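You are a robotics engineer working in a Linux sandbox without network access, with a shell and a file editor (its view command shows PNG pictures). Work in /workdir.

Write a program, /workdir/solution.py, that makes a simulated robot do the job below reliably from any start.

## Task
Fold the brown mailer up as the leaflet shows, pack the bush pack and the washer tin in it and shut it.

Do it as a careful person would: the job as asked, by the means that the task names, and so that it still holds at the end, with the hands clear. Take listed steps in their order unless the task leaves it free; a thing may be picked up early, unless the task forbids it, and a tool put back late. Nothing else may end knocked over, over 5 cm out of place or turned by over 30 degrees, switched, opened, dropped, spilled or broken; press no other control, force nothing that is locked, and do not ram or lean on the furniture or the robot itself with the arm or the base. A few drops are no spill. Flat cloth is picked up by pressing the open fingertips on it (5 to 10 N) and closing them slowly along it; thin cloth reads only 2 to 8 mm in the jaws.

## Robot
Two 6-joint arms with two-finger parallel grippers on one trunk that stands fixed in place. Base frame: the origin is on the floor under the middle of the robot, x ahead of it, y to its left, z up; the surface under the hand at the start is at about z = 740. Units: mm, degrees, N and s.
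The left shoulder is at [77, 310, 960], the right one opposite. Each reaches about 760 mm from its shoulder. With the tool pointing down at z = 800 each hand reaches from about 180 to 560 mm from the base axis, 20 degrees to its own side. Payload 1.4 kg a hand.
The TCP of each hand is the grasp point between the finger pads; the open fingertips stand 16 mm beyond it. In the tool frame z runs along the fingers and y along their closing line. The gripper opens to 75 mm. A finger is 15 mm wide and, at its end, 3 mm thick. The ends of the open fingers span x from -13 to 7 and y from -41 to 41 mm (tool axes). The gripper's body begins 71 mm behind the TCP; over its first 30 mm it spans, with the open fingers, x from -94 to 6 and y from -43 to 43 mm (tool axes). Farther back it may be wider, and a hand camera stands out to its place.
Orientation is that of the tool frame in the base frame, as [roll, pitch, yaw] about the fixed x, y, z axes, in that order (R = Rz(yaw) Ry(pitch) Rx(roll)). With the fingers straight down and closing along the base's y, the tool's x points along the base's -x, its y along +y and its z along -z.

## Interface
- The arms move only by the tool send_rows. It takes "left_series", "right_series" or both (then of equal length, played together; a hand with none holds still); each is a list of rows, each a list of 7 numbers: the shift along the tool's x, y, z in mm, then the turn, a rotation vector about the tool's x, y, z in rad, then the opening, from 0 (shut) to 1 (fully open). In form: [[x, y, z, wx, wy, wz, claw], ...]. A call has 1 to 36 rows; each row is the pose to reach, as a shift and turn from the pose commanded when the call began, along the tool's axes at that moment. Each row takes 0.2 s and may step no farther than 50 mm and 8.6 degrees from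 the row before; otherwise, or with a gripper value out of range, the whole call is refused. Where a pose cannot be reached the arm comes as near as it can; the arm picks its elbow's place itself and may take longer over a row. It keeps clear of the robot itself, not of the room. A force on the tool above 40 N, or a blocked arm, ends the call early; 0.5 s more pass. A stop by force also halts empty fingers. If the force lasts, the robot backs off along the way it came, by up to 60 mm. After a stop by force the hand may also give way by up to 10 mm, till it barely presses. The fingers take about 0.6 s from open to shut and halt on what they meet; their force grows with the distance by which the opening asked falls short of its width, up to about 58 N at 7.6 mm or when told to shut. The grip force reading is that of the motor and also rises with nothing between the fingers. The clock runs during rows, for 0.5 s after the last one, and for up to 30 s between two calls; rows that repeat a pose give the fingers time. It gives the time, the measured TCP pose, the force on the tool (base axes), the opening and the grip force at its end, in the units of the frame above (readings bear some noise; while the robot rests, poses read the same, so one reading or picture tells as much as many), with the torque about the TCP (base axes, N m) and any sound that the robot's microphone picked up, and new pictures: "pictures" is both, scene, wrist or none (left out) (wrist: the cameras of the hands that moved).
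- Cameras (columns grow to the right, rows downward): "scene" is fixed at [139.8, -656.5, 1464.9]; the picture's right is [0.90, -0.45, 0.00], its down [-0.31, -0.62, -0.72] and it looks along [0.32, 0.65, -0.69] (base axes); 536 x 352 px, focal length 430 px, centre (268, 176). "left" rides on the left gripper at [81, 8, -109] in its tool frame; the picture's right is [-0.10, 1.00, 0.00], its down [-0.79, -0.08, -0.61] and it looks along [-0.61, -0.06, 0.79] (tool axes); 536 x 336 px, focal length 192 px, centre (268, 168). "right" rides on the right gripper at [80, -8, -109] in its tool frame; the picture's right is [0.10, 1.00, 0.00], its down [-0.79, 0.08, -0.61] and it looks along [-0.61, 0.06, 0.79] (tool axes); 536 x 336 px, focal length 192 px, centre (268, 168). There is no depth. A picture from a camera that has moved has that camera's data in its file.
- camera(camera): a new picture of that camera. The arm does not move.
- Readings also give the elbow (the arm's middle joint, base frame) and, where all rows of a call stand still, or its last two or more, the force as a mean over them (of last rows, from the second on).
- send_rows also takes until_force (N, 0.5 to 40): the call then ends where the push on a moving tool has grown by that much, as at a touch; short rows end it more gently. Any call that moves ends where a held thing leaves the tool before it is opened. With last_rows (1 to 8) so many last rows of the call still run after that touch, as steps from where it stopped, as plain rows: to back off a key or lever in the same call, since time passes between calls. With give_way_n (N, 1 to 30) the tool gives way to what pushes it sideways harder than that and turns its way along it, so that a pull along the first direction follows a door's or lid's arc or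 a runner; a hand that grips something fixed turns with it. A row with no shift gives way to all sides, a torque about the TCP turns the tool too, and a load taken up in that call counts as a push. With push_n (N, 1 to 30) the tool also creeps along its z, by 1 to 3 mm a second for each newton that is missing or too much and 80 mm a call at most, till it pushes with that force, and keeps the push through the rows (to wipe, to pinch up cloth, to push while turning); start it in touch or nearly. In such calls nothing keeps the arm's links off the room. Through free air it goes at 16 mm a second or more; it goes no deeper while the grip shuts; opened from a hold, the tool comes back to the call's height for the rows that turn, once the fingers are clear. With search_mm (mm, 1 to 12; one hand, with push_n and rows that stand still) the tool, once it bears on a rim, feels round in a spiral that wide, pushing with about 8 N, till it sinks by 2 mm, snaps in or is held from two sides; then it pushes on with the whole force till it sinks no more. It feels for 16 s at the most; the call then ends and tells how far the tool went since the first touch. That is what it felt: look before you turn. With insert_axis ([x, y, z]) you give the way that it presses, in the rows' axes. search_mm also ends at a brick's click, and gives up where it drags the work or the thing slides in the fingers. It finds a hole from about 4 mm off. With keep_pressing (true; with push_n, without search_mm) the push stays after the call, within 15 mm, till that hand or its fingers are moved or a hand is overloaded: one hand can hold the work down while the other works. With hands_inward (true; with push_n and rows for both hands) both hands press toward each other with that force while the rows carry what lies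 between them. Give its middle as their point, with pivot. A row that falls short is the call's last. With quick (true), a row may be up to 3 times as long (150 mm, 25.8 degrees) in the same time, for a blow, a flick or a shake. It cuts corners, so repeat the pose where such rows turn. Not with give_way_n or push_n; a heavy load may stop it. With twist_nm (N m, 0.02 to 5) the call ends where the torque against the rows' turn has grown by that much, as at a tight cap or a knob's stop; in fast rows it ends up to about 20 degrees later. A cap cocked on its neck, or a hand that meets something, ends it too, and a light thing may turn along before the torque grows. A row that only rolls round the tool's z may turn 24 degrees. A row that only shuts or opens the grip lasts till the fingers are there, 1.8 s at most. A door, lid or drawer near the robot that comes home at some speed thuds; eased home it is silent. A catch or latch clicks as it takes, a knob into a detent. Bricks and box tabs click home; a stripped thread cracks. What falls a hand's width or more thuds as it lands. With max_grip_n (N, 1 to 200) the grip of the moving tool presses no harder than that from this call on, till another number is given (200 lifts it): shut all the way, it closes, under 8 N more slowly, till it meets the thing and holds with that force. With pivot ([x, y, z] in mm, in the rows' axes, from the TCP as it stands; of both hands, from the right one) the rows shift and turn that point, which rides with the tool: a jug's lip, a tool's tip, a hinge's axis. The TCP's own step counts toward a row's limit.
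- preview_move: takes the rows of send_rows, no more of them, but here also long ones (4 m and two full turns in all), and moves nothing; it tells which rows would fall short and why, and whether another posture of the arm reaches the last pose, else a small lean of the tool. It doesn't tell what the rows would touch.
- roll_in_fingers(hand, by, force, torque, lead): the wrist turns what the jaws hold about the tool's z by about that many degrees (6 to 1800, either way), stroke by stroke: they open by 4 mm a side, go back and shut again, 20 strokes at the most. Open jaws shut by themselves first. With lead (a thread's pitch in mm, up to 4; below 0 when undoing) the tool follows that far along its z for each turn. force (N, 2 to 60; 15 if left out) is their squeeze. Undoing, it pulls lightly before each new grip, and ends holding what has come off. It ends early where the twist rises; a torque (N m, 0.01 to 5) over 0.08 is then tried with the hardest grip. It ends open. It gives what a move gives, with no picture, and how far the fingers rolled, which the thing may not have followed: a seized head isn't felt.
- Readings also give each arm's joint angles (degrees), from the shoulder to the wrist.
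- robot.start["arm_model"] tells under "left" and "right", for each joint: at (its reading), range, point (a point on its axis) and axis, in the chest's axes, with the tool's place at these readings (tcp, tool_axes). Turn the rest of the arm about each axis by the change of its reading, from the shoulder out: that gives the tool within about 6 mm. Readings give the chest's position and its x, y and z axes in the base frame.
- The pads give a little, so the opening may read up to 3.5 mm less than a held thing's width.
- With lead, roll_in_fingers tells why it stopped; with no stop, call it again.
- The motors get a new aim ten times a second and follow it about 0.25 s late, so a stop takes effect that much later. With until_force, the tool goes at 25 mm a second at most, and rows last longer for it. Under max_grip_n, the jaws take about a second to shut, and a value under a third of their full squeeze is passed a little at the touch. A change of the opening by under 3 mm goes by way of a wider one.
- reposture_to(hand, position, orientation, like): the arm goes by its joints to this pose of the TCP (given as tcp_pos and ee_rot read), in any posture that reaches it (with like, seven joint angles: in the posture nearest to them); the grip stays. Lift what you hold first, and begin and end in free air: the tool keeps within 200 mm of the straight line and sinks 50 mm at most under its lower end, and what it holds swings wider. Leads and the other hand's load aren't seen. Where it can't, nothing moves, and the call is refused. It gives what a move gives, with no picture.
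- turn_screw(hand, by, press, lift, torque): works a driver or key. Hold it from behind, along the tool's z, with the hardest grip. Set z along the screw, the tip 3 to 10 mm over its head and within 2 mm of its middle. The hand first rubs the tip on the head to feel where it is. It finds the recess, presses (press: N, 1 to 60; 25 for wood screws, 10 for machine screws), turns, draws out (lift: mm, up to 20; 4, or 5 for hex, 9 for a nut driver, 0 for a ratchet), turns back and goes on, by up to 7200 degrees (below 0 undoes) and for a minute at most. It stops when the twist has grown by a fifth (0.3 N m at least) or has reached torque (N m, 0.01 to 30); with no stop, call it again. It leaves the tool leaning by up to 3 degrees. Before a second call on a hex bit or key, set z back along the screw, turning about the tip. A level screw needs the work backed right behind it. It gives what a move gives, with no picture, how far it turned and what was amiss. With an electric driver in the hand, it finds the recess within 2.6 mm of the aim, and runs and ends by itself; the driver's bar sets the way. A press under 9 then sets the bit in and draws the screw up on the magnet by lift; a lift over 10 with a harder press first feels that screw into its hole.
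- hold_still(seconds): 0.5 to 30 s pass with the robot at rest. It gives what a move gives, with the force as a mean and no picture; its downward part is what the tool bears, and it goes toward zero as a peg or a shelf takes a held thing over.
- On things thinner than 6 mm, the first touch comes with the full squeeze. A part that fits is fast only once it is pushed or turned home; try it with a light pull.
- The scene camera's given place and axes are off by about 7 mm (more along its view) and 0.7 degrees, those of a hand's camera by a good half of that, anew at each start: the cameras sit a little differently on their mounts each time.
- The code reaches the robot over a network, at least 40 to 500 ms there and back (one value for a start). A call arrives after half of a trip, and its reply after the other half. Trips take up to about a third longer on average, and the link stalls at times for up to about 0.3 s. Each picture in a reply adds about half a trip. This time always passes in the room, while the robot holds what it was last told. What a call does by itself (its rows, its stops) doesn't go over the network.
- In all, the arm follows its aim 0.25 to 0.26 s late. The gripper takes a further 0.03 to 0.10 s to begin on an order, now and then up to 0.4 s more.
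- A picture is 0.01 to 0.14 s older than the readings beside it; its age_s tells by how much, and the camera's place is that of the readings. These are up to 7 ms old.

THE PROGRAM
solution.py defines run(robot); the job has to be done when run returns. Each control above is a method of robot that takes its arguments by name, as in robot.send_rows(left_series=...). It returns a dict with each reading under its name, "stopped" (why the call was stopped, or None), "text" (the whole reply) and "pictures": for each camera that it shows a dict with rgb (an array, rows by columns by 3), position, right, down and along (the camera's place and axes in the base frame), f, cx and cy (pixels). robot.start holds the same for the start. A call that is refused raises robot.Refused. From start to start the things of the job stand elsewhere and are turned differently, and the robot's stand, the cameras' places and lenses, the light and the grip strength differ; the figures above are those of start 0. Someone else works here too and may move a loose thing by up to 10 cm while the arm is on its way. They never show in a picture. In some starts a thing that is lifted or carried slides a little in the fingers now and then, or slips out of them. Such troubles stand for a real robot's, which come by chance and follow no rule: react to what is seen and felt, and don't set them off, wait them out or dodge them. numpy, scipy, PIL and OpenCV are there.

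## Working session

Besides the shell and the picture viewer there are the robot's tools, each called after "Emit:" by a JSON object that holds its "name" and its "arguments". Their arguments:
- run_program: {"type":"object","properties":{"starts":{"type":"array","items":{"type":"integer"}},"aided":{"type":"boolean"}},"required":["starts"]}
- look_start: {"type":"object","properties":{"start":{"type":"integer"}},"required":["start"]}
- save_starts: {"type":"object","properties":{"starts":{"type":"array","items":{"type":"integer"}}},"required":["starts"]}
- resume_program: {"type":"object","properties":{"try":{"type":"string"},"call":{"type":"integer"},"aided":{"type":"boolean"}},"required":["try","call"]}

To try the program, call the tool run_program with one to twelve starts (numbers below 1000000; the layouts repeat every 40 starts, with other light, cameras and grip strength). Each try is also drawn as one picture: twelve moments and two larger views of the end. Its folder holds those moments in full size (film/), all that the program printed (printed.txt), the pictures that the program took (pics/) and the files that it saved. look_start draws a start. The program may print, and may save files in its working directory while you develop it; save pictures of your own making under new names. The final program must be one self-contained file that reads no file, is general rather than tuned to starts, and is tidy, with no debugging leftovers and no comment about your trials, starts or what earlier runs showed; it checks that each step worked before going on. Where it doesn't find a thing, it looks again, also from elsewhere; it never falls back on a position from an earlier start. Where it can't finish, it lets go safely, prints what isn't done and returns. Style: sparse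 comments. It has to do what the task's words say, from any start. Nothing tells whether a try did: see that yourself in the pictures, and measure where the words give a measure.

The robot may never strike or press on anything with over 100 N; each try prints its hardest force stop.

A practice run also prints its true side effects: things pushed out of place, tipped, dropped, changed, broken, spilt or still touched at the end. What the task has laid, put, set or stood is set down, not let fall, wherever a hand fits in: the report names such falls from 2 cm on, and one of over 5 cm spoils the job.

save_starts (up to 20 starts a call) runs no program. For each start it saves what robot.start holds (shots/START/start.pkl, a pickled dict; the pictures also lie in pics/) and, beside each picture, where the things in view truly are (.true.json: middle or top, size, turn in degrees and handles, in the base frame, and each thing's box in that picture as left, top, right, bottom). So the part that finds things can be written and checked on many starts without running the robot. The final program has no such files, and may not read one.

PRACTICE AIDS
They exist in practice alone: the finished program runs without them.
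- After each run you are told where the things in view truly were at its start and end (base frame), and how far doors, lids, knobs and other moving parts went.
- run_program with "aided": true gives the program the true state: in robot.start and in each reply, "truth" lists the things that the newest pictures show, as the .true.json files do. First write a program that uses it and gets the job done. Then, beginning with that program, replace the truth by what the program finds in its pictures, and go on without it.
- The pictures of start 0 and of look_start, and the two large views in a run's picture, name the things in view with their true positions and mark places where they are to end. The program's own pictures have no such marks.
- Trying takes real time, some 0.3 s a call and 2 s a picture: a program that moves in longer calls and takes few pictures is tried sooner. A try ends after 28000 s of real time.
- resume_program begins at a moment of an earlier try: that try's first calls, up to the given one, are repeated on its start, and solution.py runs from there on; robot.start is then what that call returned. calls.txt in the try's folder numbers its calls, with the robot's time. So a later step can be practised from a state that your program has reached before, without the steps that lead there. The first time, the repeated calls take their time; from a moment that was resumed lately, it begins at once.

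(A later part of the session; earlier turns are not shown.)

```bash
cd /workdir; ls; wc -l src/*.py; cat src/fold.py
```

```text
all.sh
an.py
b.sh
cal.py
cal2.py
cal3.py
chk.py
crop.py
des.py
dry.py
dry.txt
ed.py
exp
final.py
fing.py
geo.py
gl.py
gl2.py
it.py
it2.py
last.sh
lay.py
lg.py
log.pkl
mk.py
mont.py
o.sh
out.txt
peek.py
pics
pu.py
pv.py
pv2.py
pv3.py
q.py
runs
s.sh
sh.sh
shots
sim.py
snaps.pkl
solution.py
src
src_aided_ok
src_v2
start0
t.py
t2.py
t3.py
t4.py
t5.py
t6.py
tip.py
tr.py
v
vis.py
   56 src/aided.py
  191 src/arms.py
   45 src/card.py
   43 src/dev.py
  372 src/fold.py
   67 src/items.py
  112 src/kin.py
   15 src/main.py
  236 src/move.py
  113 src/push.py
  266 src/vision.py
  122 src/watch.py
 1638 total


NUDGES = (0, 2, -2, 3.5, -3.5)
ABOVE = dict(x=10, y=-25, z=140, out=10, spin=90)
# First and last angle, seconds there, and the hand's attitude at 0, 60, 120 and 165 degrees.
EAR_STROKES = {
    'back': ((-8, 95, 1, dict(z=18, out=52, front=(2, 20, 20, 20), spin=0)),
             (25, 168, 8, dict(z=22, out=(50, 50, 35, 35), front=(10, 10, 12, 22), spin=(114, 120, 120, 105)))),
    'front': ((-8, 166, 8, dict(z=24, out=50, front=0, spin=90)),),
}
SIDE_WALL = {'outer wall': 90, 'wall top': 80, 'inner wall': 100}
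BESIDE_LID = dict(x=170, y=62, z=230, out=45, spin=90, tilt=-3, gap=50)


class Folder(Mover):
    """The handwork on the card. A crease springs back about half way, so each is bent well past square."""

    def pinch_lift(self, hand, x, y, top, grip, out=0):
        """One finger stands at (x, y) behind the hinge, the other levers the panel up by its edge."""
        way = np.sign(y)

        def tilted(deg, width, slide=0.0, **more):
            return dict(x=x, y=y + way * slide, out=out, front=way * deg, spin=90, off=way * width / 2, **more)

        self.approach(hand, **tilted(-2, OPEN, z=50, bear=0.68))
        self.bear_down(hand, 18 + grip / 2.4)
        hand.to(gap=0).dwell(4)
        self.play(max_grip_n=grip)
        for deg in sweep(-2, top, 3):
            step = tilted(deg, 72 - 2 * (deg / 45) ** 2, 1.5, bear=1, press=np.interp(deg, (15, 45), (18 + grip / 2.4, 9 + grip)))
            if hand.reaches(**step) and room(hand.tool(hand.at | step), TRUNK_EDGE) > 10:
                top = abs(hand.to(**step).at['front'])
        self.linger(6)
        hand.to(**tilted(top, 70, 1.5, z=4, gap=OPEN, press=0)).to(**tilted(top, 70, 4, z=11))
        hand.to(**tilted(top - 7, 70, 4, z=43))
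        self.play(max_grip_n=200)
        self.rest(hand.to(z=120, front=10 + 10 * way))

    def swing_lid(self, hand, top, seconds):
        def behind(deg, clear=0, x=56, load=0):
            r, aside, out, front, spin = (np.interp(deg, (60, 100, 115, 130), v) for v in (
                (195, 190, 120, 56), (22, 9, 8, 4), (50, 50, 40, 28), (24, 8, 0, 0), (15, 0, 0, 0)))
            way, z = arc(r, deg, aside + clear)
            fy, up = arc(0, deg, -load / r)
            return dict(x=x, y=54 + way, z=z, out=out, front=front, spin=spin, gap=0, fy=fy, press=THICK / 2 - up)

        start = max(12, self.angle('back wall'))
        self.approach(hand, **behind(start, -10, 170))
        hand.to(**behind(start, 12, 100)).to(**behind(start, 12))
        for deg in sweep(start, top, 5):
            hand.to(**behind(deg, load=220))
        self.linger(seconds)
        for deg in sweep(top, 0.5 * top, 7):
            hand.to(**behind(deg, 6))
        self.rest(hand.to(x=170))

    def raise_back(self, hand, other):
        y, front, spin = (np.interp(self.state[0], (252, 345), v) for v in ((8, -15), (-1, 22), (90, 100)))
        self.hold(other, x=65, y=y, out=45, front=front, spin=spin, gap=15)
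        self.expect(self.angle('back wall') + self.angle('base'), 'back wall')
        self.expect(0, 'base')
        self.swing_lid(hand, 83 + front, 3)
        self.release(other)

    def crease_back(self, hand, other):
        self.hold(other, x=190, y=0, out=30, spin=90)
        self.swing_lid(hand, 154, 20)
        self.expect(-8, 'left back ear', 'right back ear')
        self.release(other)

    def crease_front(self, hand, other, lean, top=154):
        def behind(deg, r, load=0, **more):
            way, z = arc(r, deg, 3)
            fy, up = arc(0, deg, load / r)
            return dict(x=-30, y=-54 - way, z=max(z, 5), out=25, front=min(16, lean + deg / 4), spin=min(90, 82 + deg / 8),
                        gap=0, fy=fy, press=up - THICK / 2) | more

        self.hold(other, x=190, y=0, out=30, spin=90)
        self.approach(hand, **behind(0, 76, z=120, front=0))
        hand.to(z=30).to(step=15, z=5).to(step=8, turn=4, **behind(0, 58))
        for deg in sweep(0, top, 10):
            hand.to(**behind(deg, np.interp(deg, (0, 40, 90), (58, 48, 52)), min(220, 5 * deg)))
        self.linger(15)
        self.expect(-8, 'left front ear', 'right front ear')
        for deg in sweep(top, 100, 15):
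            hand.to(**behind(deg, 54))
        self.rest(hand.to(z=130, front=0))
        self.release(other)

    def pinch_front(self, hand):
        self.approach(hand, x=70, y=-60, z=130, out=48, spin=90, gap=45)
        hand.to(x=31, y=-54, z=85).to(step=15, z=42).ease_shut()
        self.play()

    def leave_front(self, hand):
        self.rest(hand.to(gap=40).dwell(1).to(z=90, x=hand.at['x'] + 30).to(z=140, x=130))

    def draw_to_bench(self, hand):
        self.pinch_front(hand)
        self.leave_front(hand.carry(self.bench, 15).dwell(2))

    def fold_ear(self, hand, wall, start, top, seconds, leans):
        way = 1 if wall == 'back' else -1
        hinge = 55.4 + arc(20, self.angle(wall + ' wall'))[0]

        def behind(deg, aside, **more):
            along, inward = arc(38, deg, aside)
            lean = {key: np.interp(deg, (0, 60, 120, 165), np.resize(v, 4)) for key, v in leans.items()}
            return dict(x=84.8 + along, y=way * (hinge - inward), gap=0, **lean) | more

        self.approach(hand, **behind(start, 18, x=200, z=90))
        hand.to(x=180, z=35).to(**behind(start, 18))
        self.play()
        for deg in sweep(start, top, 14):
            hand.to(**behind(deg, 5))
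        self.linger(seconds)
        for deg in sweep(top, 0.4 * top, 20):
            hand.to(**behind(deg, 6))
        hand.to(x=180, z=50)

    def fold_ears(self, hand, other):
        self.pinch_front(other)
        for wall, strokes in EAR_STROKES.items():
            if self.angle(f'{hand.name} {wall} ear') < 70:
                for stroke in strokes:
                    self.fold_ear(hand, wall, *stroke)
        self.rest(hand)
        self.leave_front(other)

    def square_back(self, hand, other, top):
        self.pinch_front(other)
        self.swing_lid(hand, top, 0.5)
        self.leave_front(other)

    def lift_side(self, hand, other):
        """The holding hand tips the box so that a finger gets under the flat side wall."""
        level = other.at
        self.approach(hand, x=250, y=-12, z=90, out=50, front=25, gap=0)
        other.to(x=level['x'] + 7, z=level['z'] + 8, out=level['out'] + 10, turn=2)
        self.play()
        hand.to(x=242, z=12).to(step=12, x=195).to(step=12, x=192, z=32, out=58)
        self.play()
        other.to(**level, turn=2)
        for deg in sweep(18, 90, 8):
            way, z = arc(105, deg, 4)
            gap = np.interp(deg, (50, 90), (0, 52))
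            hand.to(x=88.2 + way, z=z, out=60, gap=gap, off=gap / 2)

    def lift_bent_side(self, hand):
        self.approach(hand, x=220, y=-12, z=80, out=55, front=25, off=-OPEN / 2)
        for deg in sweep(20, 90, 8):
            way, z = arc(46, deg, 4)
            hand.to(x=88.2 + way, z=z)

    def click_tabs(self, hand):
        """Rocking the pinch one way lifts the tabs over the floor; the other way sinks them into their slots."""
        z = self.arms.tip(hand)[2] - 1
        for rock, grip in ((6, 12), (9, 20), (12, 28)):
            hand.to(x=64, z=z, gap=34, off=17, out=-rock).to(x=83, off=0, gap=0).dwell(4).to(out=rock - 6, turn=2).dwell(1)
            self.play(max_grip_n=48)
            hand.dwell(2).to(out=-11, turn=1.5)
            self.play(max_grip_n=grip)
            if self.arms.clicks >= 2:
                return

    def roll_side(self, hand, other):
        bent = self.inspect(*(f'{hand.name} {part}' for part in SIDE_WALL))[1:].sum() > 60
        self.arms.clicks = 0
        self.pinch_front(other)
        if bent:
            self.lift_bent_side(hand)
        else:
            self.lift_side(hand, other)
        # The lower finger keeps the outer wall upright while the upper one rolls the inner wall over.
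        for deg in sweep(55 * bent, 155, 10):
            way, z = arc(np.interp(deg, (0, 90), (47, 42)), 90 + deg, 2)
            x, z = np.interp(deg, (0, 90), (88, 81.3)) + way, 66 + z
            across, down = 91 - x, max(0, z - 48)
            gap = np.hypot(across, down)
            hand.to(x=x, z=z, out=min(60, np.degrees(np.arctan2(down, across))), gap=gap, off=gap / 2)
        self.play()
        self.click_tabs(hand)
        hand.to(gap=40, out=0).dwell(1).to(z=95, y=-35, out=10)
        self.play(max_grip_n=200)
        self.rest(hand.to(z=110, x=120))
        self.leave_front(other)

    def press_wall(self, hand, x):
        self.approach(hand, x=x, y=-10, z=120, out=6, front=15, spin=90, gap=0)
        hand.to(z=76).to(step=3, z=68).to(press=6).dwell(2).to(press=13).dwell(3).to(press=0)
        self.rest(hand.to(z=120))

    def stow(self, hand, name):
        if self.grasp(hand, name)[1] != dict(front=STOW_LEAN, out=0):
            self.set_aside(hand, name, self.spot(hand, footprint(self.pose)))
        slot = -28 if self.cargo.sum() * hand.s > 0 else 28
        self.take(hand, name)
        hand.to(z=38).carry(self.pose @ frame(p=(230 * hand.s, -12, 0)))
        self.play(carrying=True)
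        hand.at = dict(hand.at, x=230, y=-12)
        self.look(self.arms.other(hand))
        hand.anchor = self.pose
        hand.to(x=165).to(x=140, z=88).to(x=slot).to(y=4, z=80).to(step=15, z=20).to(step=5, z=10)
        self.play(carrying=True)
        hand.to(gap=61).dwell(2).to(step=15, z=80).to(y=-30, z=110)
        self.play(max_grip_n=200)
        del self.loads[hand]
        self.rest(hand.to(x=200))

    def holds(self, hand, name, area):
        """Whether about that much of the box's floor is covered."""
        if self.places[name] is None:
            self.approach(hand, **dict(ABOVE, x=150, y=-50))
            view, = self.views(hand.to(x=ABOVE['x']).to(**ABOVE))
            self.rest(hand.to(y=-50).to(x=150))
            floor = block(range(-76, 77), range(-48, 49), [20])
            self.cargo = floor[view.unrolled(view.brown(), apply(self.pose, floor[None]))[0] < 0, 0]
        return len(self.cargo) > area

    def fold_wing(self, hand, other, top=163):
        def behind(deg, aside, **more):
            along, inward = arc(40, deg, aside)
            return dict(x=76.7 + along, y=61 - inward, z=125, gap=0, out=62, front=np.interp(deg, (0, 90), (0, 40)),
                        spin=-30) | more

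        self.approach(other, **BESIDE_LID)
        other.to(x=100, z=205).to(step=15, x=52, z=156).to(gap=0).dwell(2)
        self.play()
        self.approach(hand, **behind(0, 25, x=200))
        hand.to(**behind(0, 25))
        for deg in sweep(0, top, 12):
            hand.to(**behind(deg, 6))
        self.linger(8)
        for deg in sweep(top, 80, 20):
            hand.to(**behind(deg, 8))
        self.rest(hand.to(x=200, z=160))
        self.rest(other.to(gap=50).dwell(1).to(x=100, z=205).to(**BESIDE_LID))

    def fold_tuck(self, hand, other, top):
        def on_flap(deg, r=30, x=38):
            way, z = arc(r, 90 + deg)
            return dict(x=x, y=62 + way + max(0, deg) * 0.25, z=169 + z, out=60, tilt=deg)

        self.pinch_front(other)
        self.approach(hand, **BESIDE_LID)
        hand.to(x=110, z=210).to(step=15, **on_flap(-3)).to(gap=0).dwell(2)
        for deg in sweep(-3, top, 7):
            hand.to(**on_flap(deg))
        self.linger(8)
        for deg in sweep(top, 50, 7):
            hand.to(**on_flap(deg))
        self.rest(hand.to(gap=30).dwell(1).to(**on_flap(50, 70, 130)))
        self.leave_front(other)

    def shut(self, hand, other):
        """One finger curls the tuck flap in while the other brings the lid down; the other hand backs the box."""
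        hinge = 54 + arc(65, self.angle('back wall'))[0]
        lean, curl = self.angle('back wall') + self.angle('lid') - 90, self.angle('tuck flap')
        start, lag = max(12, lean + 8), np.zeros(2)

        def astride(lid, tuck, gap=42, aside=2, front=4.5, rear=2.5):
            tilt = np.interp(lid, (18, 30, 42, 68), (8, 12, 18, 34))
            along, down = way_of(90 + lid), way_of(90 + lid + tuck)
            r = 38 if gap > 42 else np.linalg.solve(np.c_[-down, -along], 39 * way_of(tilt))[0]
            y, z = (np.interp(lid, (0, 25), (hinge, 54.5)), 66.2) + lag + (
                104.7 * along + r * down + aside * way_of(lid + tuck))
            force = front * way_of(lid + tuck) + rear * way_of(lid)
            return dict(x=0, y=y, z=z, gap=gap, off=gap / 2, out=24, tilt=tilt, spin=90, fy=-force[0], press=force[1],
                        bear=0.5)

        self.approach(other, x=170, y=82, z=70, out=56, front=-10, gap=0)
        other.to(x=110, z=25).to(x=26).to(y=hinge + 5)
        self.play()
        self.approach(hand, **astride(lean, curl, 62, 2, 0, 0) | dict(x=140, z=235))
        hand.to(x=0, z=225).to(step=15, **astride(lean, curl, 62, 6, 0, 0))
        for tuck in sweep(curl, 108, 20):
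            hand.to(step=10, **astride(np.interp(tuck, (70, 108), (lean, start)), tuck, 62, rear=0))
        for lid in (*sweep(start, 68, 9), 68):
            hand.to(step=10, **astride(lid, 112))
            self.play()
            lag = np.clip(0.3 * lag + 0.7 * ((hand.at['y'], hand.at['z']) - self.arms.tip(hand)[1:]), (-28, -18), 5)
        y, z = vec(hand.at['y'], hand.at['z']) + 42 * way_of(34)
        hand.at = dict(hand.at, y=y, z=z, off=-21, bear=-0.5)
        hand.to(gap=OPEN, off=-OPEN / 2, tilt=10, z=z - 9, y=y - 3, fy=-1, press=4, bear=1, step=6, turn=4)
        self.play()
        hand.to(step=4, y=-18, z=66, fy=0, press=12)
        self.linger(12)
        hand.to(step=4, z=80, press=0).to(z=150)
        self.play()
        self.rest(hand, other.to(y=80).to(x=120).to(x=180, z=100))

    def press_lid(self, hand):
        self.approach(hand, x=0, y=-25, z=150, out=15, spin=90, gap=0)
        hand.to(z=110).to(step=4, z=66, press=12)
        self.linger(15)
        self.rest(hand.to(step=4, z=80, press=0).to(z=150))

    def lid_is_down(self):
        self.look(*(hand.to(x=200, y=0, z=45, out=50) for hand in self.hands), changed=('lid',))
        self.rest(*self.hands)
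        return self.angle('back wall') + self.angle('lid') > 175


class Job(Folder):
    def work(self, what, done, step, tries=3):
        def attempt(k):
            self.keep_in_place()
            step(k)

        self.achieve(what, done, attempt, tries)

    def fold(self, what, folds, slack, step, tries=3):
        """Repeats the step till the folds are seen within slack of their angles."""
        def attempt(k):
            step(k)
            for fold, deg in folds.items():
                self.expect(deg, fold)

        self.work(what, lambda: np.all(self.inspect(*folds) + slack > list(folds.values())), attempt, tries)

    def keep_in_place(self):
        if self.angle('front wall') < 65:
            self.lay_out(self.slack)
        elif self.angle('lid') < 12:
            self.achieve('bring the box back', lambda: self.lies_in_place(self.slack),
                         lambda _: self.draw_to_bench(self.left if self.state[1] > 0 else self.right))

    def get_ready(self):
        self.achieve('find the blank', lambda: self.table is not None, lambda _: self.survey())
        self.choose_bench(294, 380)
        self.lay_out(12)
        self.work('see the blank from close by', lambda: self.studied, lambda _: self.study())

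    def raise_walls(self):
        left, right = self.hands
        self.work('lift the back wall', lambda: self.inspect('back wall', 'base').sum() > 8,
                  lambda k: self.pinch_lift(right, 95, 43.7 + NUDGES[k], 48, 16), len(NUDGES))
        self.fold('raise the back wall', {'back wall': 48, 'base': 0}, 15, lambda _: self.raise_back(right, left))
        self.choose_bench(180, 388)
        self.fold('lift the front wall', {'front wall': 14}, 5,
                  lambda k: self.pinch_lift(right, 74, NUDGES[k] - 46.5, 42, 10, 5), len(NUDGES))
        self.fold('stand the back wall up', {'back wall': 85}, 8, lambda _: self.crease_back(right, left))
        self.fold('stand the front wall up', {'front wall': 85}, 10, lambda k: self.crease_front(right, left, 14 - 3 * k))

    def turn_ears_in(self):
        for hand, other in self.pairs:
            self.fold(f'fold the {hand.name} ears in', {f'{hand.name} back ear': 85, f'{hand.name} front ear': 90}, 25,
                      lambda _: self.fold_ears(hand, other))
        self.fold('square the back wall', {'back wall': 86}, 4, lambda k: self.square_back(*self.hands, 100 + 4 * k))

    def lock_sides(self):
        for hand, other in self.pairs:
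            locked = {f'{hand.name} {part}': deg for part, deg in SIDE_WALL.items()}
            self.fold(f'roll the {hand.name} wall in', locked, (12, 90, 90), lambda _: self.roll_side(hand, other), 4)
            self.expect([*locked.values(), 90, 90], *locked, hand.name + ' front ear', hand.name + ' back ear')
            self.work(f'click the {hand.name} tabs home', lambda: self.arms.clicks >= 2,
                      lambda k: self.press_wall(hand, 80 - NUDGES[k]), len(NUDGES))

    def pack(self):
        for hand, name, area in zip((self.right, self.left), ITEMS, (1100, 4000)):
            self.work(f'pack the {name}', lambda: self.holds(hand, name, area), lambda _: self.stow(hand, name), 5)

    def prepare_lid(self):
        for hand, other in self.pairs:
            self.fold(f'fold the {hand.name} lid wing', {f'{hand.name} lid wing': 91}, 10,
                      lambda _: self.fold_wing(hand, other))
        self.fold('fold the tuck flap', {'tuck flap': 48}, 12, lambda k: self.fold_tuck(self.right, self.left, 76 + 4 * k))

    def shut_lid(self):
        self.choose_bench(226, 358)
        self.fold('tuck the lid in', {'lid': 92, 'tuck flap': 88}, 24, lambda _: self.shut(self.right, self.left), 4)
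        self.achieve('press the lid home', self.lid_is_down, lambda _: self.press_lid(self.right))
```

```bash
cd /workdir; cat src/card.py src/watch.py src/main.py
```

```text
THICK = 2.8


def both_halves(*half):
    return list(half) + [(-x, y) for x, y in half[::-1] if x]


def die_cut():
    """Name: (parent, hinge point, way out from the hinge, outline), all in the flat blank."""
    ear = [(84.8, 57.2), (130, 57.2), (134, 61), (134, 101), (109.2, 115.1), (84.8, 116.6)]
    panels = {
        'base': (None, (0, 54), -Y, both_halves((88.2, -54), (88.2, 54))),
        'front wall': ('base', (0, -54), -Y, both_halves(
            (0, -107.6), (6, -109.3), (9.6, -113.4), (10.8, -118.5), (84.8, -118.5), (84.8, -54))),
        'back wall': (None, (0, 54), Y, both_halves((84.8, 54), (84.8, 118.8), (76.7, 118.8))),
        'lid': ('back wall', (0, 118.8), Y, both_halves((76.7, 118.8), (76.7, 223.5))),
        'tuck flap': ('lid', (0, 223.5), Y, both_halves(
            (72, 223.5), (71.7, 267), (68, 275), (63, 279.5), (56, 281.8))),
    }
    for side, s in (('right ', 1), ('left ', -1)):
        for name, parent, outline in (
                ('front ear', 'front wall', [(x, -y) for x, y in ear[::-1]]),
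                ('back ear', 'back wall', ear),
                ('outer wall', 'base', [(88.2, -55.4), (153.2, -55.4), (153.2, 55.4), (88.2, 55.4)]),
                ('wall top', side + 'outer wall', [(153.2, -52), (160.1, -52), (160.1, 52), (153.2, 52)]),
                ('inner wall', side + 'wall top', [
                    (160.1, -51.4), (222.6, -48.3), (222.6, -39), (225.8, -37), (225.8, -19), (222.6, -17),
                    (222.6, 17), (225.8, 19), (225.8, 37), (222.6, 39), (222.6, 48.3), (160.1, 51.4)]),
                ('lid wing', 'lid', [(76.7, 122), (82, 122.5), (96.5, 127.8), (111.5, 139.2), (125.2, 155.5),
                                     (132.3, 166.3), (132.3, 197.2), (76.7, 216.6)])):
            panels[side + name] = (parent, (s * outline[0][0], 0), s * X, [(s * x, y) for x, y in outline][::s])
    return panels


PANELS = die_cut()


def panel_frames(pose, angles):
    """The blank rocks on its back crease, so the base and the back wall have their angles to the table."""
    frames = {}
    for name, (parent, hinge, way, _) in PANELS.items():
        frames[name] = frames.get(parent, pose) @ about((*hinge, THICK / 2), (way[1], -way[0], 0), angles[name])
    return frames


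HOME = upright(372, 0)
MIDDLE = vec(0, 45, 0)
SURVEY = ((260, -70, 260, 0, 4, 0), (400, -40, 250, -10, 15, -15), (370, 70, 270, 0, 42, 0), (200, 30, 270, 5, 30, 0),
          (200, 0, 200, 25, 10, 40), (170, 0, 220, 10, 0, 100), (190, -60, 200, 25, 0, -40))
CLOSE_UPS = ((200, -12, 70, 50, 25, 0), (90, -12, 90, 60, 25, 0), (100, 40, 125, 62, 20, -30), (70, 70, 140, 50, 10, 0),
             (84, -12, 70, 0, 25, 0), (30, -20, 130, 0, 15, 20), (95, 60, 70, 0, 5, 90), (60, -60, 70, 0, 0, 90),
             (-30, -70, 70, 25, 16, 90), (0, 0, 150, 24, 20, 90), (40, -54, 70, 42, 0, 90), (110, -40, 70, 50, 0, 90),
             (90, 40, 70, 40, 22, 128), (190, 0, 90, 30, 0, 90))


def waypoint(values):
    return dict(zip(('x', 'y', 'z', 'out', 'front', 'spin'), values))


def indices(folds):
    return [3 + FOLDS.index(fold) for fold in folds]


class Unfinished(Exception):
    """The job cannot go on."""


class Watcher:
    """Keeps track of the mailer and the items with the hands' cameras."""

    def __init__(self, robot):
        self.arms = Arms(robot, HOME)
        self.left, self.right = self.hands = self.arms.hands
        self.pairs = (self.hands[::-1], self.hands)
        self.state, self.table, self.places, self.seen = None, None, {}, (None,)
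        self.studied = False

    @property
    def pose(self):
        return upright(*self.state[:3])

    def angle(self, fold):
        return self.state[indices([fold])[0]]

    def expect(self, deg, *folds):
        self.state[indices(folds)] = deg

    def play(self, **options):
        self.arms.play(**options)

    def linger(self, seconds):
        self.play()
        self.arms.wait(seconds)

    def park(self, hand):
        self.play()
        hand.anchor = HOME
        self.arms.jump(hand, **REST)

    def rest(self, *hands):
        for hand in hands:
            hand.to(**REST)
        for hand in hands:
            self.park(hand)

    def views(self, *hands):
        self.play()
        if self.seen[0] is not self.arms.reply or self.seen[1] != hands:
            self.arms.wait(0.5)
            self.seen = self.arms.reply, hands, [View(self.arms, hand) for hand in hands]
        return list(self.seen[2])

    def calibrate(self, views, reaches):
        self.state, trims, share = fit_mailer(views, self.state, np.r_[30, 30, 10, [0] * len(FOLDS)], TRIM_SPREAD, reaches)
        if share < 0.7:
            raise Setback('the blank is not clearly seen')
        for hand in self.hands:
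            hand.trim = trims[hand]

    def tour(self):
        views = []
        for values in SURVEY:
            for hand in self.hands:
                hand.to(**waypoint(values))
            views += self.views(*self.hands)
        self.rest(*self.hands)
        return views

    def survey(self):
        for hand in sorted(self.hands, key=lambda hand: -abs(self.arms.reading(hand)[1, 3])):
            self.arms.jump(hand)
        views = self.tour()
        for k in range(2):
            fit_mount(views[k::2])
            learn_table_tint(views[k::2])
        self.state = find_blank(views)
        self.calibrate(views, (25, 20, 14, 8, 4, 3, 3))
        self.places = {name: find_item(views, name) for name in ITEMS}
        self.table = Table(views, self.pose, self.places.values())

    def study(self):
        """Learns each arm's errors in the postures that the folding takes."""
        views = self.views(*self.hands)
        for hand in self.hands:
            for values in CLOSE_UPS:
                views += self.views(hand.to(**waypoint(values)))
            self.rest(hand)
        self.calibrate(views, (14, 8, 4, 3, 3))
        self.studied = True

    def look(self, *hands, changed=()):
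        """Updates the mailer's state; the changed folds may stand at any angle."""
        views = self.views(*hands) if hands else self.tour()
        state, share = track(views, self.state, indices(changed))
        if share < 0.4:
            raise Setback('the mailer is not clearly seen')
        kept = [0, 1, 2] + indices((*changed, 'back wall', 'front wall', 'lid'))
        self.state[kept] = state[kept]

    def inspect(self, *folds):
        try:
            self.look(*self.hands, changed=folds)
        except Setback:
            self.look(changed=folds)
        return vec(*map(self.angle, folds))


def run(robot):
    job = Job(robot)
    steps = {'lay the blank out': job.get_ready, 'raise the walls': job.raise_walls, 'turn the ears in': job.turn_ears_in,
             'lock the side walls': job.lock_sides, 'pack the items': job.pack, 'fold the flaps': job.prepare_lid,
             'shut the lid': job.shut_lid}
    for k, step in enumerate(steps.values()):
        try:
            step()
        except (Unfinished, Setback, robot.Refused) as why:
            job.withdraw()
            print(f'Stopped ({why}). Not done: {", ".join(list(steps)[k:])}.')
            return
    print('The mailer is folded, packed and shut.')
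```

```bash
cd /workdir; cat src/arms.py src/vision.py
```

```text
STIFFNESS = vec(250, 250, 200, 14, 14, 12)
OPEN = 75.0
FACING = np.array([[0.0, -1, 0], [-1, 0, 0], [0, 0, -1]])
# A hand's trim: per joint an offset, a gain and a bow; the shoulder's tilt and shift; the camera's shift and bloom.
TRIM_SPREAD = np.r_[2, 2, 2, 2, 2, 4, [0.7] * 6, [0.2] * 6, 0.3, 0.5, 3, 3, 1.5, 1, 1, 1, 0.3]
USUAL_TRIM = np.r_[[0] * 6, -0.25, -0.2, -0.7, -0.25, -0.8, -0.15, [0] * 6, 0, -0.4, 3.5, 0, -0.5, 1.6, 0, -0.2, -0.15]
REST = dict(x=300, y=-40, z=220, out=15, front=0, spin=0, tilt=0, gap=OPEN, off=0, fx=0, fy=0, press=0, bear=1)


class Setback(Exception):
    """A step did not come off; it may be tried again."""


def attitude(out, front, spin, tilt=0):
    return rot(X, tilt) @ rot(Y, out) @ rot(X, front) @ rot(Z, spin) @ FACING


def joint_errors(trim, q):
    swing = np.radians(q - (15, 20, 100, 50, 80, 0))
    return trim[:6] + trim[6:12] * swing + trim[12:18] * swing ** 2


def apart(A, B):
    return np.linalg.norm((A - B)[:3, 3]), np.degrees(np.linalg.norm(logm(A[:3, :3].T @ B[:3, :3])))


def between(A, B, share):
    D = inv(A) @ B
    return A @ frame(expm(logm(D[:3, :3]) * share), D[:3, 3] * share)


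def within_limits(starts, goals):
    rows = []
    for goal in goals:
        n = 1 + int(max(np.max(np.divide(apart(A, B), (48, 8.3))) for A, (B, _) in zip(starts, goal)))
        rows += [[(between(A, B, k / n), waypoint) for A, (B, waypoint) in zip(starts, goal)] for k in range(1, n + 1)]
        starts = [B for B, _ in goal]
    return rows


class Hand:
    """Waypoints are written for the right hand and mirrored for the left one.

    x, y, z: the fingertips in the anchor frame (x outward, y toward the lid); off: that point's offset along
    the closing line; out, front, spin: lean and roll; fx, fy, press: the force that the soft joints are to give.
    """

    def __init__(self, name, anchor):
        self.name, self.s = name, -SIDE[name]
        self.anchor, self.at = anchor, dict(REST)
        self.trim, self.mount, self.table_tint = USUAL_TRIM, None, 0.0
        self.sent, self.reached, self.rows = None, (self.anchor, self.at), []

    def tool(self, p):
        R = attitude(p['out'], p['front'], p['spin'], p['tilt'])
        T = frame(R, vec(p['x'], p['y'], p['z']) - R @ (0, p['off'], 16))
        return self.anchor @ np.diag([self.s, 1, 1, 1]) @ T @ np.diag([1, self.s, 1, 1])

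    def shoulder_error(self, trim):
        R, shoulder = expm(np.radians([*trim[18:20], 0])), vec(60, -300 * self.s, 960)
        return frame(R, shoulder - R @ shoulder + trim[20:23])

    def true_tool(self, q, trim):
        return self.shoulder_error(trim) @ chain(self.name, q + joint_errors(trim, q))[0]

    def order(self, p):
        T = inv(self.shoulder_error(self.trim)) @ self.tool(p)
        q = joints_for(self.name, T)[0]
        _, axes, points = chain(self.name, q)
        force = self.anchor[:3, :3] @ (self.s * p['fx'], p['fy'], -p['press'])
        torque = np.cross(axes, apply(T, (0, self.s * p['off'] * p['bear'], 16)) - points) @ force / 1000
        q = q - joint_errors(self.trim, q) + np.degrees(torque / STIFFNESS)
        return chain(self.name, np.clip(q, JOINT_LO + 0.5, JOINT_HI - 0.5))[0]

    def reaches(self, **changes):
        return joints_for(self.name, self.order(dict(self.at, **changes)))[1] > 3

    def to(self, step=35, turn=7.5, **changes):
        a, b = self.at, dict(self.at, **changes)
        shift, angle = apart(self.tool(a), self.tool(b))
        n = 1 + int(max(shift / step, angle / turn, abs(a['press'] - b['press']) / 9))
        for k in range(1, n + 1):
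            p = {key: a[key] + (b[key] - a[key]) * k / n for key in b}
            self.rows.append((self.order(p), (self.anchor, p)))
        self.at = b
        return self

    def carry(self, anchor, step=30):
        start, (shift, angle) = self.anchor, apart(self.anchor, anchor)
        for k in sweep(0, 1, 1 / max(shift / step, angle / 7, 1)):
            self.anchor = between(start, anchor, k)
            self.to()
        return self

    def back_off(self, distance):
        way = attitude(*(self.at[key] for key in ('out', 'front', 'spin', 'tilt')))[:, 2]
        for _ in range(0, distance, 15):
            step = {key: self.at[key] - 15 * along for key, along in zip('xyz', way)}
            if self.reaches(**step):
                self.to(**step)
        return self

    def ease_shut(self):
        for gap in range(20, -1, -4):
            self.to(gap=gap)
        return self.dwell(2)

    def dwell(self, rows):
        for _ in range(rows):
            self.to()
        return self


class Arms:
    def __init__(self, robot, anchor):
        self.robot, self.reply = robot, robot.start
        self.left, self.right = self.hands = [Hand(name, anchor) for name in HANDS]
        self.clicks = 0

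    def take_in(self, reply):
        self.reply = reply
        self.clicks += reply['text'].count('click')

    def other(self, hand):
        return self.left if hand is self.right else self.right

    def reading(self, hand):
        R = Rotation.from_euler('xyz', self.reply[hand.name + '_ee_rot'], degrees=True).as_matrix()
        return frame(R, self.reply[hand.name + '_tcp_pos'])

    def joints(self, hand):
        return joints_for(hand.name, self.reading(hand))[0]

    def opening(self, hand):
        return self.reply[hand.name + '_opening']

    def tip(self, hand):
        """Where the waypoint's point has got to, in the waypoint's terms."""
        T = inv(hand.anchor) @ hand.true_tool(self.joints(hand), hand.trim)
        return apply(T, (0, hand.s * hand.at['off'], 16)) * (hand.s, 1, 1)

    def jump(self, hand, **changes):
        T = hand.order(dict(hand.at, **changes))
        try:
            self.reply = self.robot.reposture_to(
                hand=hand.name, position=T[:3, 3].tolist(),
                orientation=Rotation.from_matrix(T[:3, :3]).as_euler('xyz', degrees=True).tolist(),
                like=np.insert(joints_for(hand.name, T)[0], 2, 0).tolist())
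        except self.robot.Refused as why:
            hand.anchor, hand.at = hand.reached
            raise Setback(why)
        hand.at = dict(hand.at, **changes)
        hand.sent, hand.reached = T, (hand.anchor, hand.at)

    def play(self, carrying=False, **options):
        """Sends the queued waypoints of both hands together."""
        busy = [hand for hand in self.hands if hand.rows]
        if not busy:
            return
        length = max(len(hand.rows) for hand in busy)
        goals = [[hand.rows[min(i, len(hand.rows) - 1)] for hand in busy] for i in range(length)]
        for hand in busy:
            hand.rows = []
        for _ in range(20):
            goals = within_limits([hand.sent for hand in busy], goals)
            part, series = goals[:36], {}
            for k, hand in enumerate(busy):
                steps = [(inv(hand.sent) @ T, p['gap']) for T, (_, p) in (row[k] for row in part)]
                series[hand.name + '_series'] = [
                    np.r_[D[:3, 3], logm(D[:3, :3]), np.clip(gap / OPEN, 0, 1)].tolist() for D, gap in steps]
            self.take_in(self.robot.send_rows(**series, **options))
            stop = self.reply['stopped'] or ''.join(re.findall('out of reach.*', self.reply['text']))
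            row = re.search(r'row (\d+)', stop)
            done = int(row.group(1)) - 1 if row else len(part)
            for hand, (T, waypoint) in zip(busy, part[max(0, done - 1)]):
                hand.sent, hand.reached = self.reading(hand) if stop else T, waypoint
            # A fold that gives way between the jaws reads like a lost grip.
            if stop and (carrying or 'left the tool' not in stop):
                raise Setback(stop)
            goals = goals[done:]
            if not goals:
                return
        raise Setback('the move was stopped again and again')

    def wait(self, seconds):
        self.take_in(self.robot.hold_still(seconds=seconds))

    def picture(self, hand):
        return self.robot.camera(camera=hand.name)['pictures'][hand.name]


TABLE = 740.0
FOLDS = list(PANELS)
# The two fingers' outlines as the left camera sees them, from their inner faces.
FINGER_RIMS = (
    vec((-43.5, -24, -61.7), (5.6, -24.4, -61.5), (7.6, -22.5, -55), (7.4, -5.6, -14.4), (7.1, -1.1, 11),
        (16.6, -1.1, 18.8), (15.4, -0.8, 23.3), (-9.7, 0.6, 12.8), (-48.6, -1.1, -35.3)),
    vec((5.8, -33.9, -70.8), (4.9, -34.9, -64.6), (6.9, -31.9, -64.2), (5.3, -10.9, -63.1), (-30.1, 0.9, -14.5),
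        (-6, 0.4, 15.4), (2.6, 0.6, 16.4), (7.2, 2.2, 11), (7.4, 7, -14.6), (7.6, 21.4, -49.4), (4.4, 24.5, -51.9),
        (3.4, 25.1, -69), (-51, 26.3, -68)))


def solve(residual, x, centre, sigma, scale, rounds=2):
    """Robust least squares; sigma is each value's spread about centre, and 0 holds it fixed."""
    free, x = np.flatnonzero(sigma), np.array(x, float)
    for _ in range(rounds):
        r = residual(x)
        J = np.array([(residual(x + 0.01 * e) - r) / 0.01 for e in np.eye(len(x))[free]]).T
        step, pull = np.zeros(len(free)), 1 / sigma[free] ** 2
        for _ in range(6):
            weighted = J.T / (scale ** 2 + (r + J @ step) ** 2) / 4
            step = np.linalg.solve(weighted @ J + np.diag(pull), pull * (centre - x)[free] - weighted @ r)
        x[free] += step
    return x


def dotted(corners, step):
    """Points along a polyline and its direction at each."""
    points, ways = [], []
    for a, b in zip(corners, corners[1:]):
        n = max(1, int(np.linalg.norm(b - a) / step))
        points += [a + (b - a) * (k + 0.5) / n for k in range(n)]
        ways += [unit(b - a)] * n
    return np.array(points), np.array(ways)


def block(xs, ys, zs):
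    return vec(*[(x, y, z) for x in xs for y in ys for z in zs])


def gripper_solids(gap):
    finger = np.vstack([block((-88, 7), (0, 26), (-71, -55)), block((-8, 7), (0, 3), (16,))]) + Y * gap / 2
    return [finger, finger * (1, -1, 1), block((-94, 7), (-48, 48), (-93, -62)), block((-74, 0), (-36, 36), (-200, -93))]


CAMERA_SOLID = block((0, 106), (-16, 16), (-140, -95))


def part_ahead(eye, solid):
    """Corners of that part of a convex solid which lies before the camera."""
    depth = apply(eye, solid)[:, 2] - 5
    cuts = [a + (b - a) * p / (p - q) for (a, p), (b, q) in product(zip(solid, depth), repeat=2) if p > 0 >= q]
    return vec(*solid[depth > 0], *cuts)


def sample(image, uv):
    uv = uv.astype(np.float32)
    return cv2.remap(image, uv[..., 0], uv[..., 1], cv2.INTER_LINEAR, borderValue=(np.nan,) * 3)


def falling_edges(image, uv, normal, reach, span=1.5):
    """Where the image falls most steeply along each normal, and by how much."""
    along, k = np.arange(-reach - span - 0.5, reach + span + 0.6, 0.5), int(4 * span)
    profile = sample(image, uv[:, None] + normal[:, None] * along[:, None])
    fall, along = np.nan_to_num(profile[:, :-k] - profile[:, k:]), along[:-k] + span
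    best = 1 + (fall * (1 - 0.3 * (along / reach) ** 2))[:, 1:-1].argmax(1)
    a, b, c = (fall[np.arange(len(uv)), best + i] for i in (-1, 0, 1))
    shift = along[best] + 0.5 * np.clip(0.5 * (c - a) / np.maximum(2 * b - a - c, 1e-6), -1, 1)
    return uv + normal * shift[:, None], b * (a > 0) * (c > 0)


OUTLINES = [vec(*[(x, y, 0) for x, y in panel[3]]) for panel in PANELS.values()]
RIMS = [dotted(np.vstack([outline, outline[:1]]), 5) for outline in OUTLINES]
RIM, RIM_WAY = (np.vstack(part) for part in zip(*RIMS))
RIM_PANEL = np.concatenate([[i] * len(points) for i, (points, _) in enumerate(RIMS)])


def upright(x, y, turn=-90.0):
    return frame(rot(Z, turn), (x, y, TABLE))


def frames_of(state):
    """The mailer's state is x, y, turn and then the angles of its folds."""
    return np.array(list(panel_frames(upright(*state[:3]), dict(zip(FOLDS, state[3:]))).values()))


def on_panels(frames, panel, points):
    return np.einsum('nij,nj->ni', frames[panel, :3, :3], points) + frames[panel, :3, 3]


def rim_of(state):
    return on_panels(frames_of(state), RIM_PANEL, RIM)


class View:
    """A picture of a hand's camera with the readings that go with it."""

    def __init__(self, arms, hand):
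        picture = arms.picture(hand)
        self.hand, self.joints, self.gap = hand, arms.joints(hand), arms.opening(hand)
        self.f, self.centre = picture['f'], vec(picture['cx'], picture['cy']) - 0.5
        self.rgb = np.asarray(picture['rgb'], np.float32)
        if hand.mount is None:
            R = Rotation.from_matrix(np.transpose([picture[k] for k in ('right', 'down', 'along')])).as_matrix()
            hand.mount = inv(arms.reading(hand)) @ frame(R, picture['position'])
        other = arms.other(hand)
        T, _, points = chain(other.name, arms.joints(other) + other.trim[:6])
        cube = block(*[(-50, 50)] * 3)
        solids = [apply(T, s) for s in gripper_solids(arms.opening(other)) + [CAMERA_SOLID]]
        solids += [np.vstack([a + cube, b + cube]) for a, b in zip(points[2:4], points[3:5])]
        solids += [apply(hand.true_tool(self.joints, hand.trim), s) for s in gripper_solids(self.gap)]
        eye, hidden = self.eye(), np.zeros(self.rgb.shape[:2], np.uint8)
        for solid in filter(len, (part_ahead(eye, solid) for solid in solids)):
            cv2.fillConvexPoly(hidden, cv2.convexHull(self.project(eye, solid).astype(np.int32)), 1)
        self.light = np.log(cv2.GaussianBlur(self.rgb, (0, 0), 0.7) + 8)
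        self.light[cv2.dilate(hidden, np.ones((11, 11))) > 0] = np.nan
        self.tint = self.light[..., 0] - self.light[..., 2]

    def brown(self):
        return np.nan_to_num(np.clip((self.tint - self.hand.table_tint - 0.27) / 0.12, -1, 1))

    def eye(self, trim=None):
        trim = self.hand.trim if trim is None else trim
        return inv(self.hand.true_tool(self.joints, trim) @ frame(p=trim[23:26]) @ self.hand.mount)

    def project(self, eye, points):
        p = apply(eye, points)
        return p[..., :2] / np.maximum(p[..., 2:], 5) * self.f + self.centre

    def normals(self, eye, points, ways):
        uv = self.project(eye, points)
        along = self.project(eye, points + ways) - uv
        return uv, along[:, ::-1] * (1, -1) / (np.linalg.norm(along, axis=1, keepdims=True) + 1e-9)

    def unrolled(self, image, points):
        return sample(image, self.project(self.eye(), points))

    def silhouette(self, eye, frames):
        mask = np.zeros(self.tint.shape, np.uint8)
        for T, outline in zip(frames, OUTLINES):
            cv2.fillPoly(mask, [(16 * self.project(eye @ T, outline + Z * THICK / 2)).astype(np.int32)], 1, shift=4)
        return mask

    def card_edges(self, eye, frames, reach):
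        """Points of the model's outline, each with the edge that the picture shows there."""
        points = on_panels(frames, RIM_PANEL, RIM)
        uv, normal = self.normals(eye, points, on_panels(frames, RIM_PANEL, RIM + RIM_WAY) - points)

        def outward(shift):
            return ((self.project(eye, on_panels(frames, RIM_PANEL, RIM + shift)) - uv) * normal).sum(1, keepdims=True)

        normal *= np.sign(outward(np.cross(RIM_WAY, Z)))
        rim = RIM + THICK * Z * (outward(Z) > 0)
        uv = self.project(eye, on_panels(frames, RIM_PANEL, rim))
        mask = self.silhouette(eye, frames).astype(np.float32)
        outer = sample(mask, uv[:, None] + normal[:, None] * vec(2, 3.5, 5)[:, None]).sum(1) < 0.3
        outer &= (apply(eye, points)[:, 2] > 40) & np.isfinite(sample(self.tint, uv[None])[0])
        found, fall = falling_edges(self.tint, uv, normal, reach)
        use = outer & (fall > 0.13)
        return RIM_PANEL[use], rim[use], found[use], normal[use], outer.sum()


def fit_mount(views):
    """Places the camera on its gripper by the outline of the open fingers."""
    view, hand = views[0], views[0].hand
    dark = -np.sqrt(np.mean([v.rgb.max(2) for v in views], 0))
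    rims = [dotted((rim + side * Y * view.gap / 2) * (1, -hand.s, 1), 3) for side, rim in zip((-1, 1), FINGER_RIMS)]
    points, ways = (np.vstack(part) for part in zip(*rims))

    def eye(x):
        return inv(hand.mount @ frame(expm(np.radians(x[:3])), x[3:]))

    x = np.zeros(6)
    for reach in (22, 14, 8, 4, 3):
        uv, normal = view.normals(eye(x), points, -hand.s * ways)
        found, fall = falling_edges(dark, uv, normal, reach, 1)
        x = solve(lambda x: ((view.project(eye(x), points) - found) * normal).sum(1)[fall > 0.8],
                  x, 0, vec(0.25, 0.25, 0.25, 3, 3, 5), reach / 8)
    hand.mount = inv(eye(x))


def grid(xs, ys, z=0.0):
    x, y = np.meshgrid(xs, ys, indexing='ij')
    return np.stack([x, y, np.full(x.shape, TABLE + z)], -1)


def learn_table_tint(views):
    middle = grid(np.arange(330, 560, 5), np.arange(-350, 350, 5))
    tints = np.concatenate([view.unrolled(view.tint, middle).ravel() for view in views])
    views[0].hand.table_tint = float(np.median(tints[tints < np.nanpercentile(tints, 10) + 0.15]))


def best_match(evidence, points, stamp, turns):
    """Score, place and turn at which stamp(turn) fits the evidence best."""
    best = (-np.inf,)
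    for turn in turns:
        weights = stamp(turn).astype(np.float32)
        score = cv2.filter2D(evidence, -1, weights / abs(weights).sum(), borderType=cv2.BORDER_CONSTANT)
        best = max(best, (score.max(), *points.reshape(-1, 3)[score.argmax(), :2], turn))
    return best


def find_blank(views):
    def stamp(turn):
        mask = np.zeros((111, 111), np.uint8)
        for outline in OUTLINES:
            cv2.fillPoly(mask, [np.round(outline @ rot(Z, turn).T / 6 + 55)[:, 1::-1].astype(np.int32)], 1)
        return 2.0 * mask - cv2.dilate(mask, np.ones((13, 13)))

    points = grid(np.arange(60, 850, 6), np.arange(-700, 700, 6))
    evidence = sum(np.nan_to_num(view.unrolled(view.brown(), points)) for view in views)
    return np.r_[best_match(np.tanh(evidence / 3), points, stamp, range(-270, 90, 4))[1:], np.zeros(len(FOLDS))]


def fit_mailer(views, state, spread, trim_spread, reaches):
    """Fits the model's outline to the views; gives its state, both hands' trims and the share that fits."""
    hands, n = list(dict.fromkeys(view.hand for view in views)), len(state)
    x, centre = np.concatenate([state] + [hand.trim for hand in hands]), np.r_[state, np.tile(USUAL_TRIM, len(hands))]

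    def trim(x, hand):
        return x[n:].reshape(len(hands), -1)[hands.index(hand)]

    def residual(x):
        frames, parts = frames_of(x[:n]), []
        for view, (panel, rim, found, normal, _) in zip(views, edges):
            t = trim(x, view.hand)
            parts.append(((view.project(view.eye(t), on_panels(frames, panel, rim)) - found) * normal).sum(1) + t[26])
        return np.concatenate(parts)

    for reach in reaches:
        edges = [view.card_edges(view.eye(trim(x, view.hand)), frames_of(x[:n]), reach) for view in views]
        x = solve(residual, x, centre, np.concatenate([spread] + [trim_spread] * len(hands)), reach / 6, 1)
    share = (abs(residual(x)) < 1.5).sum() / max(sum(edge[4] for edge in edges), 40)
    return x[:n], {hand: trim(x, hand) for hand in hands}, share


def track(views, state, changed):
    """Follows the mailer from its last state; gives the new one and the share of its outline that fits."""
    seen = [(view, view.eye(), view.brown()) for view in views]
    spread = np.r_[10, 10, 4, 0.1, np.clip(abs(state[4:]), 1, 4)]
    spread[changed] = 10

    def agreement(state):
        frames = frames_of(state)
        return sum(brown[view.silhouette(eye, frames) > 0].sum() for view, eye, brown in seen)

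    def refined(state):
        state = state.copy()
        for i in changed:
            state[i] = max(range(0, 126, 5), key=lambda deg: agreement(
                np.r_[state[:i], deg, state[i + 1:]]) - 3 * abs(deg - state[i]))
        return fit_mailer(views, state, spread, 0 * TRIM_SPREAD, (12, 8, 5, 3, 3))[::2]

    def placed(turn):
        frames = frames_of(np.r_[state[:2], turn, state[3:]])
        shifts = grid(*[np.arange(-132, 133, 8)] * 2, -TABLE).reshape(-1, 1, 3)
        points = on_panels(frames, RIM_PANEL[::4], (RIM + 4 * np.cross(Z, RIM_WAY))[::4]) + shifts
        score = sum(np.nansum(view.unrolled(brown, points), 1) for view, _, brown in seen)
        return score.max(), *(state[:2] + shifts[score.argmax(), 0, :2]), turn

    result = refined(state)
    if result[1] < 0.65:
        place = max(map(placed, state[2] + np.arange(-45, 46, 5)))[1:]
        result = max(result, refined(np.r_[place, state[3:]]), key=lambda result: result[1])
    return result
```

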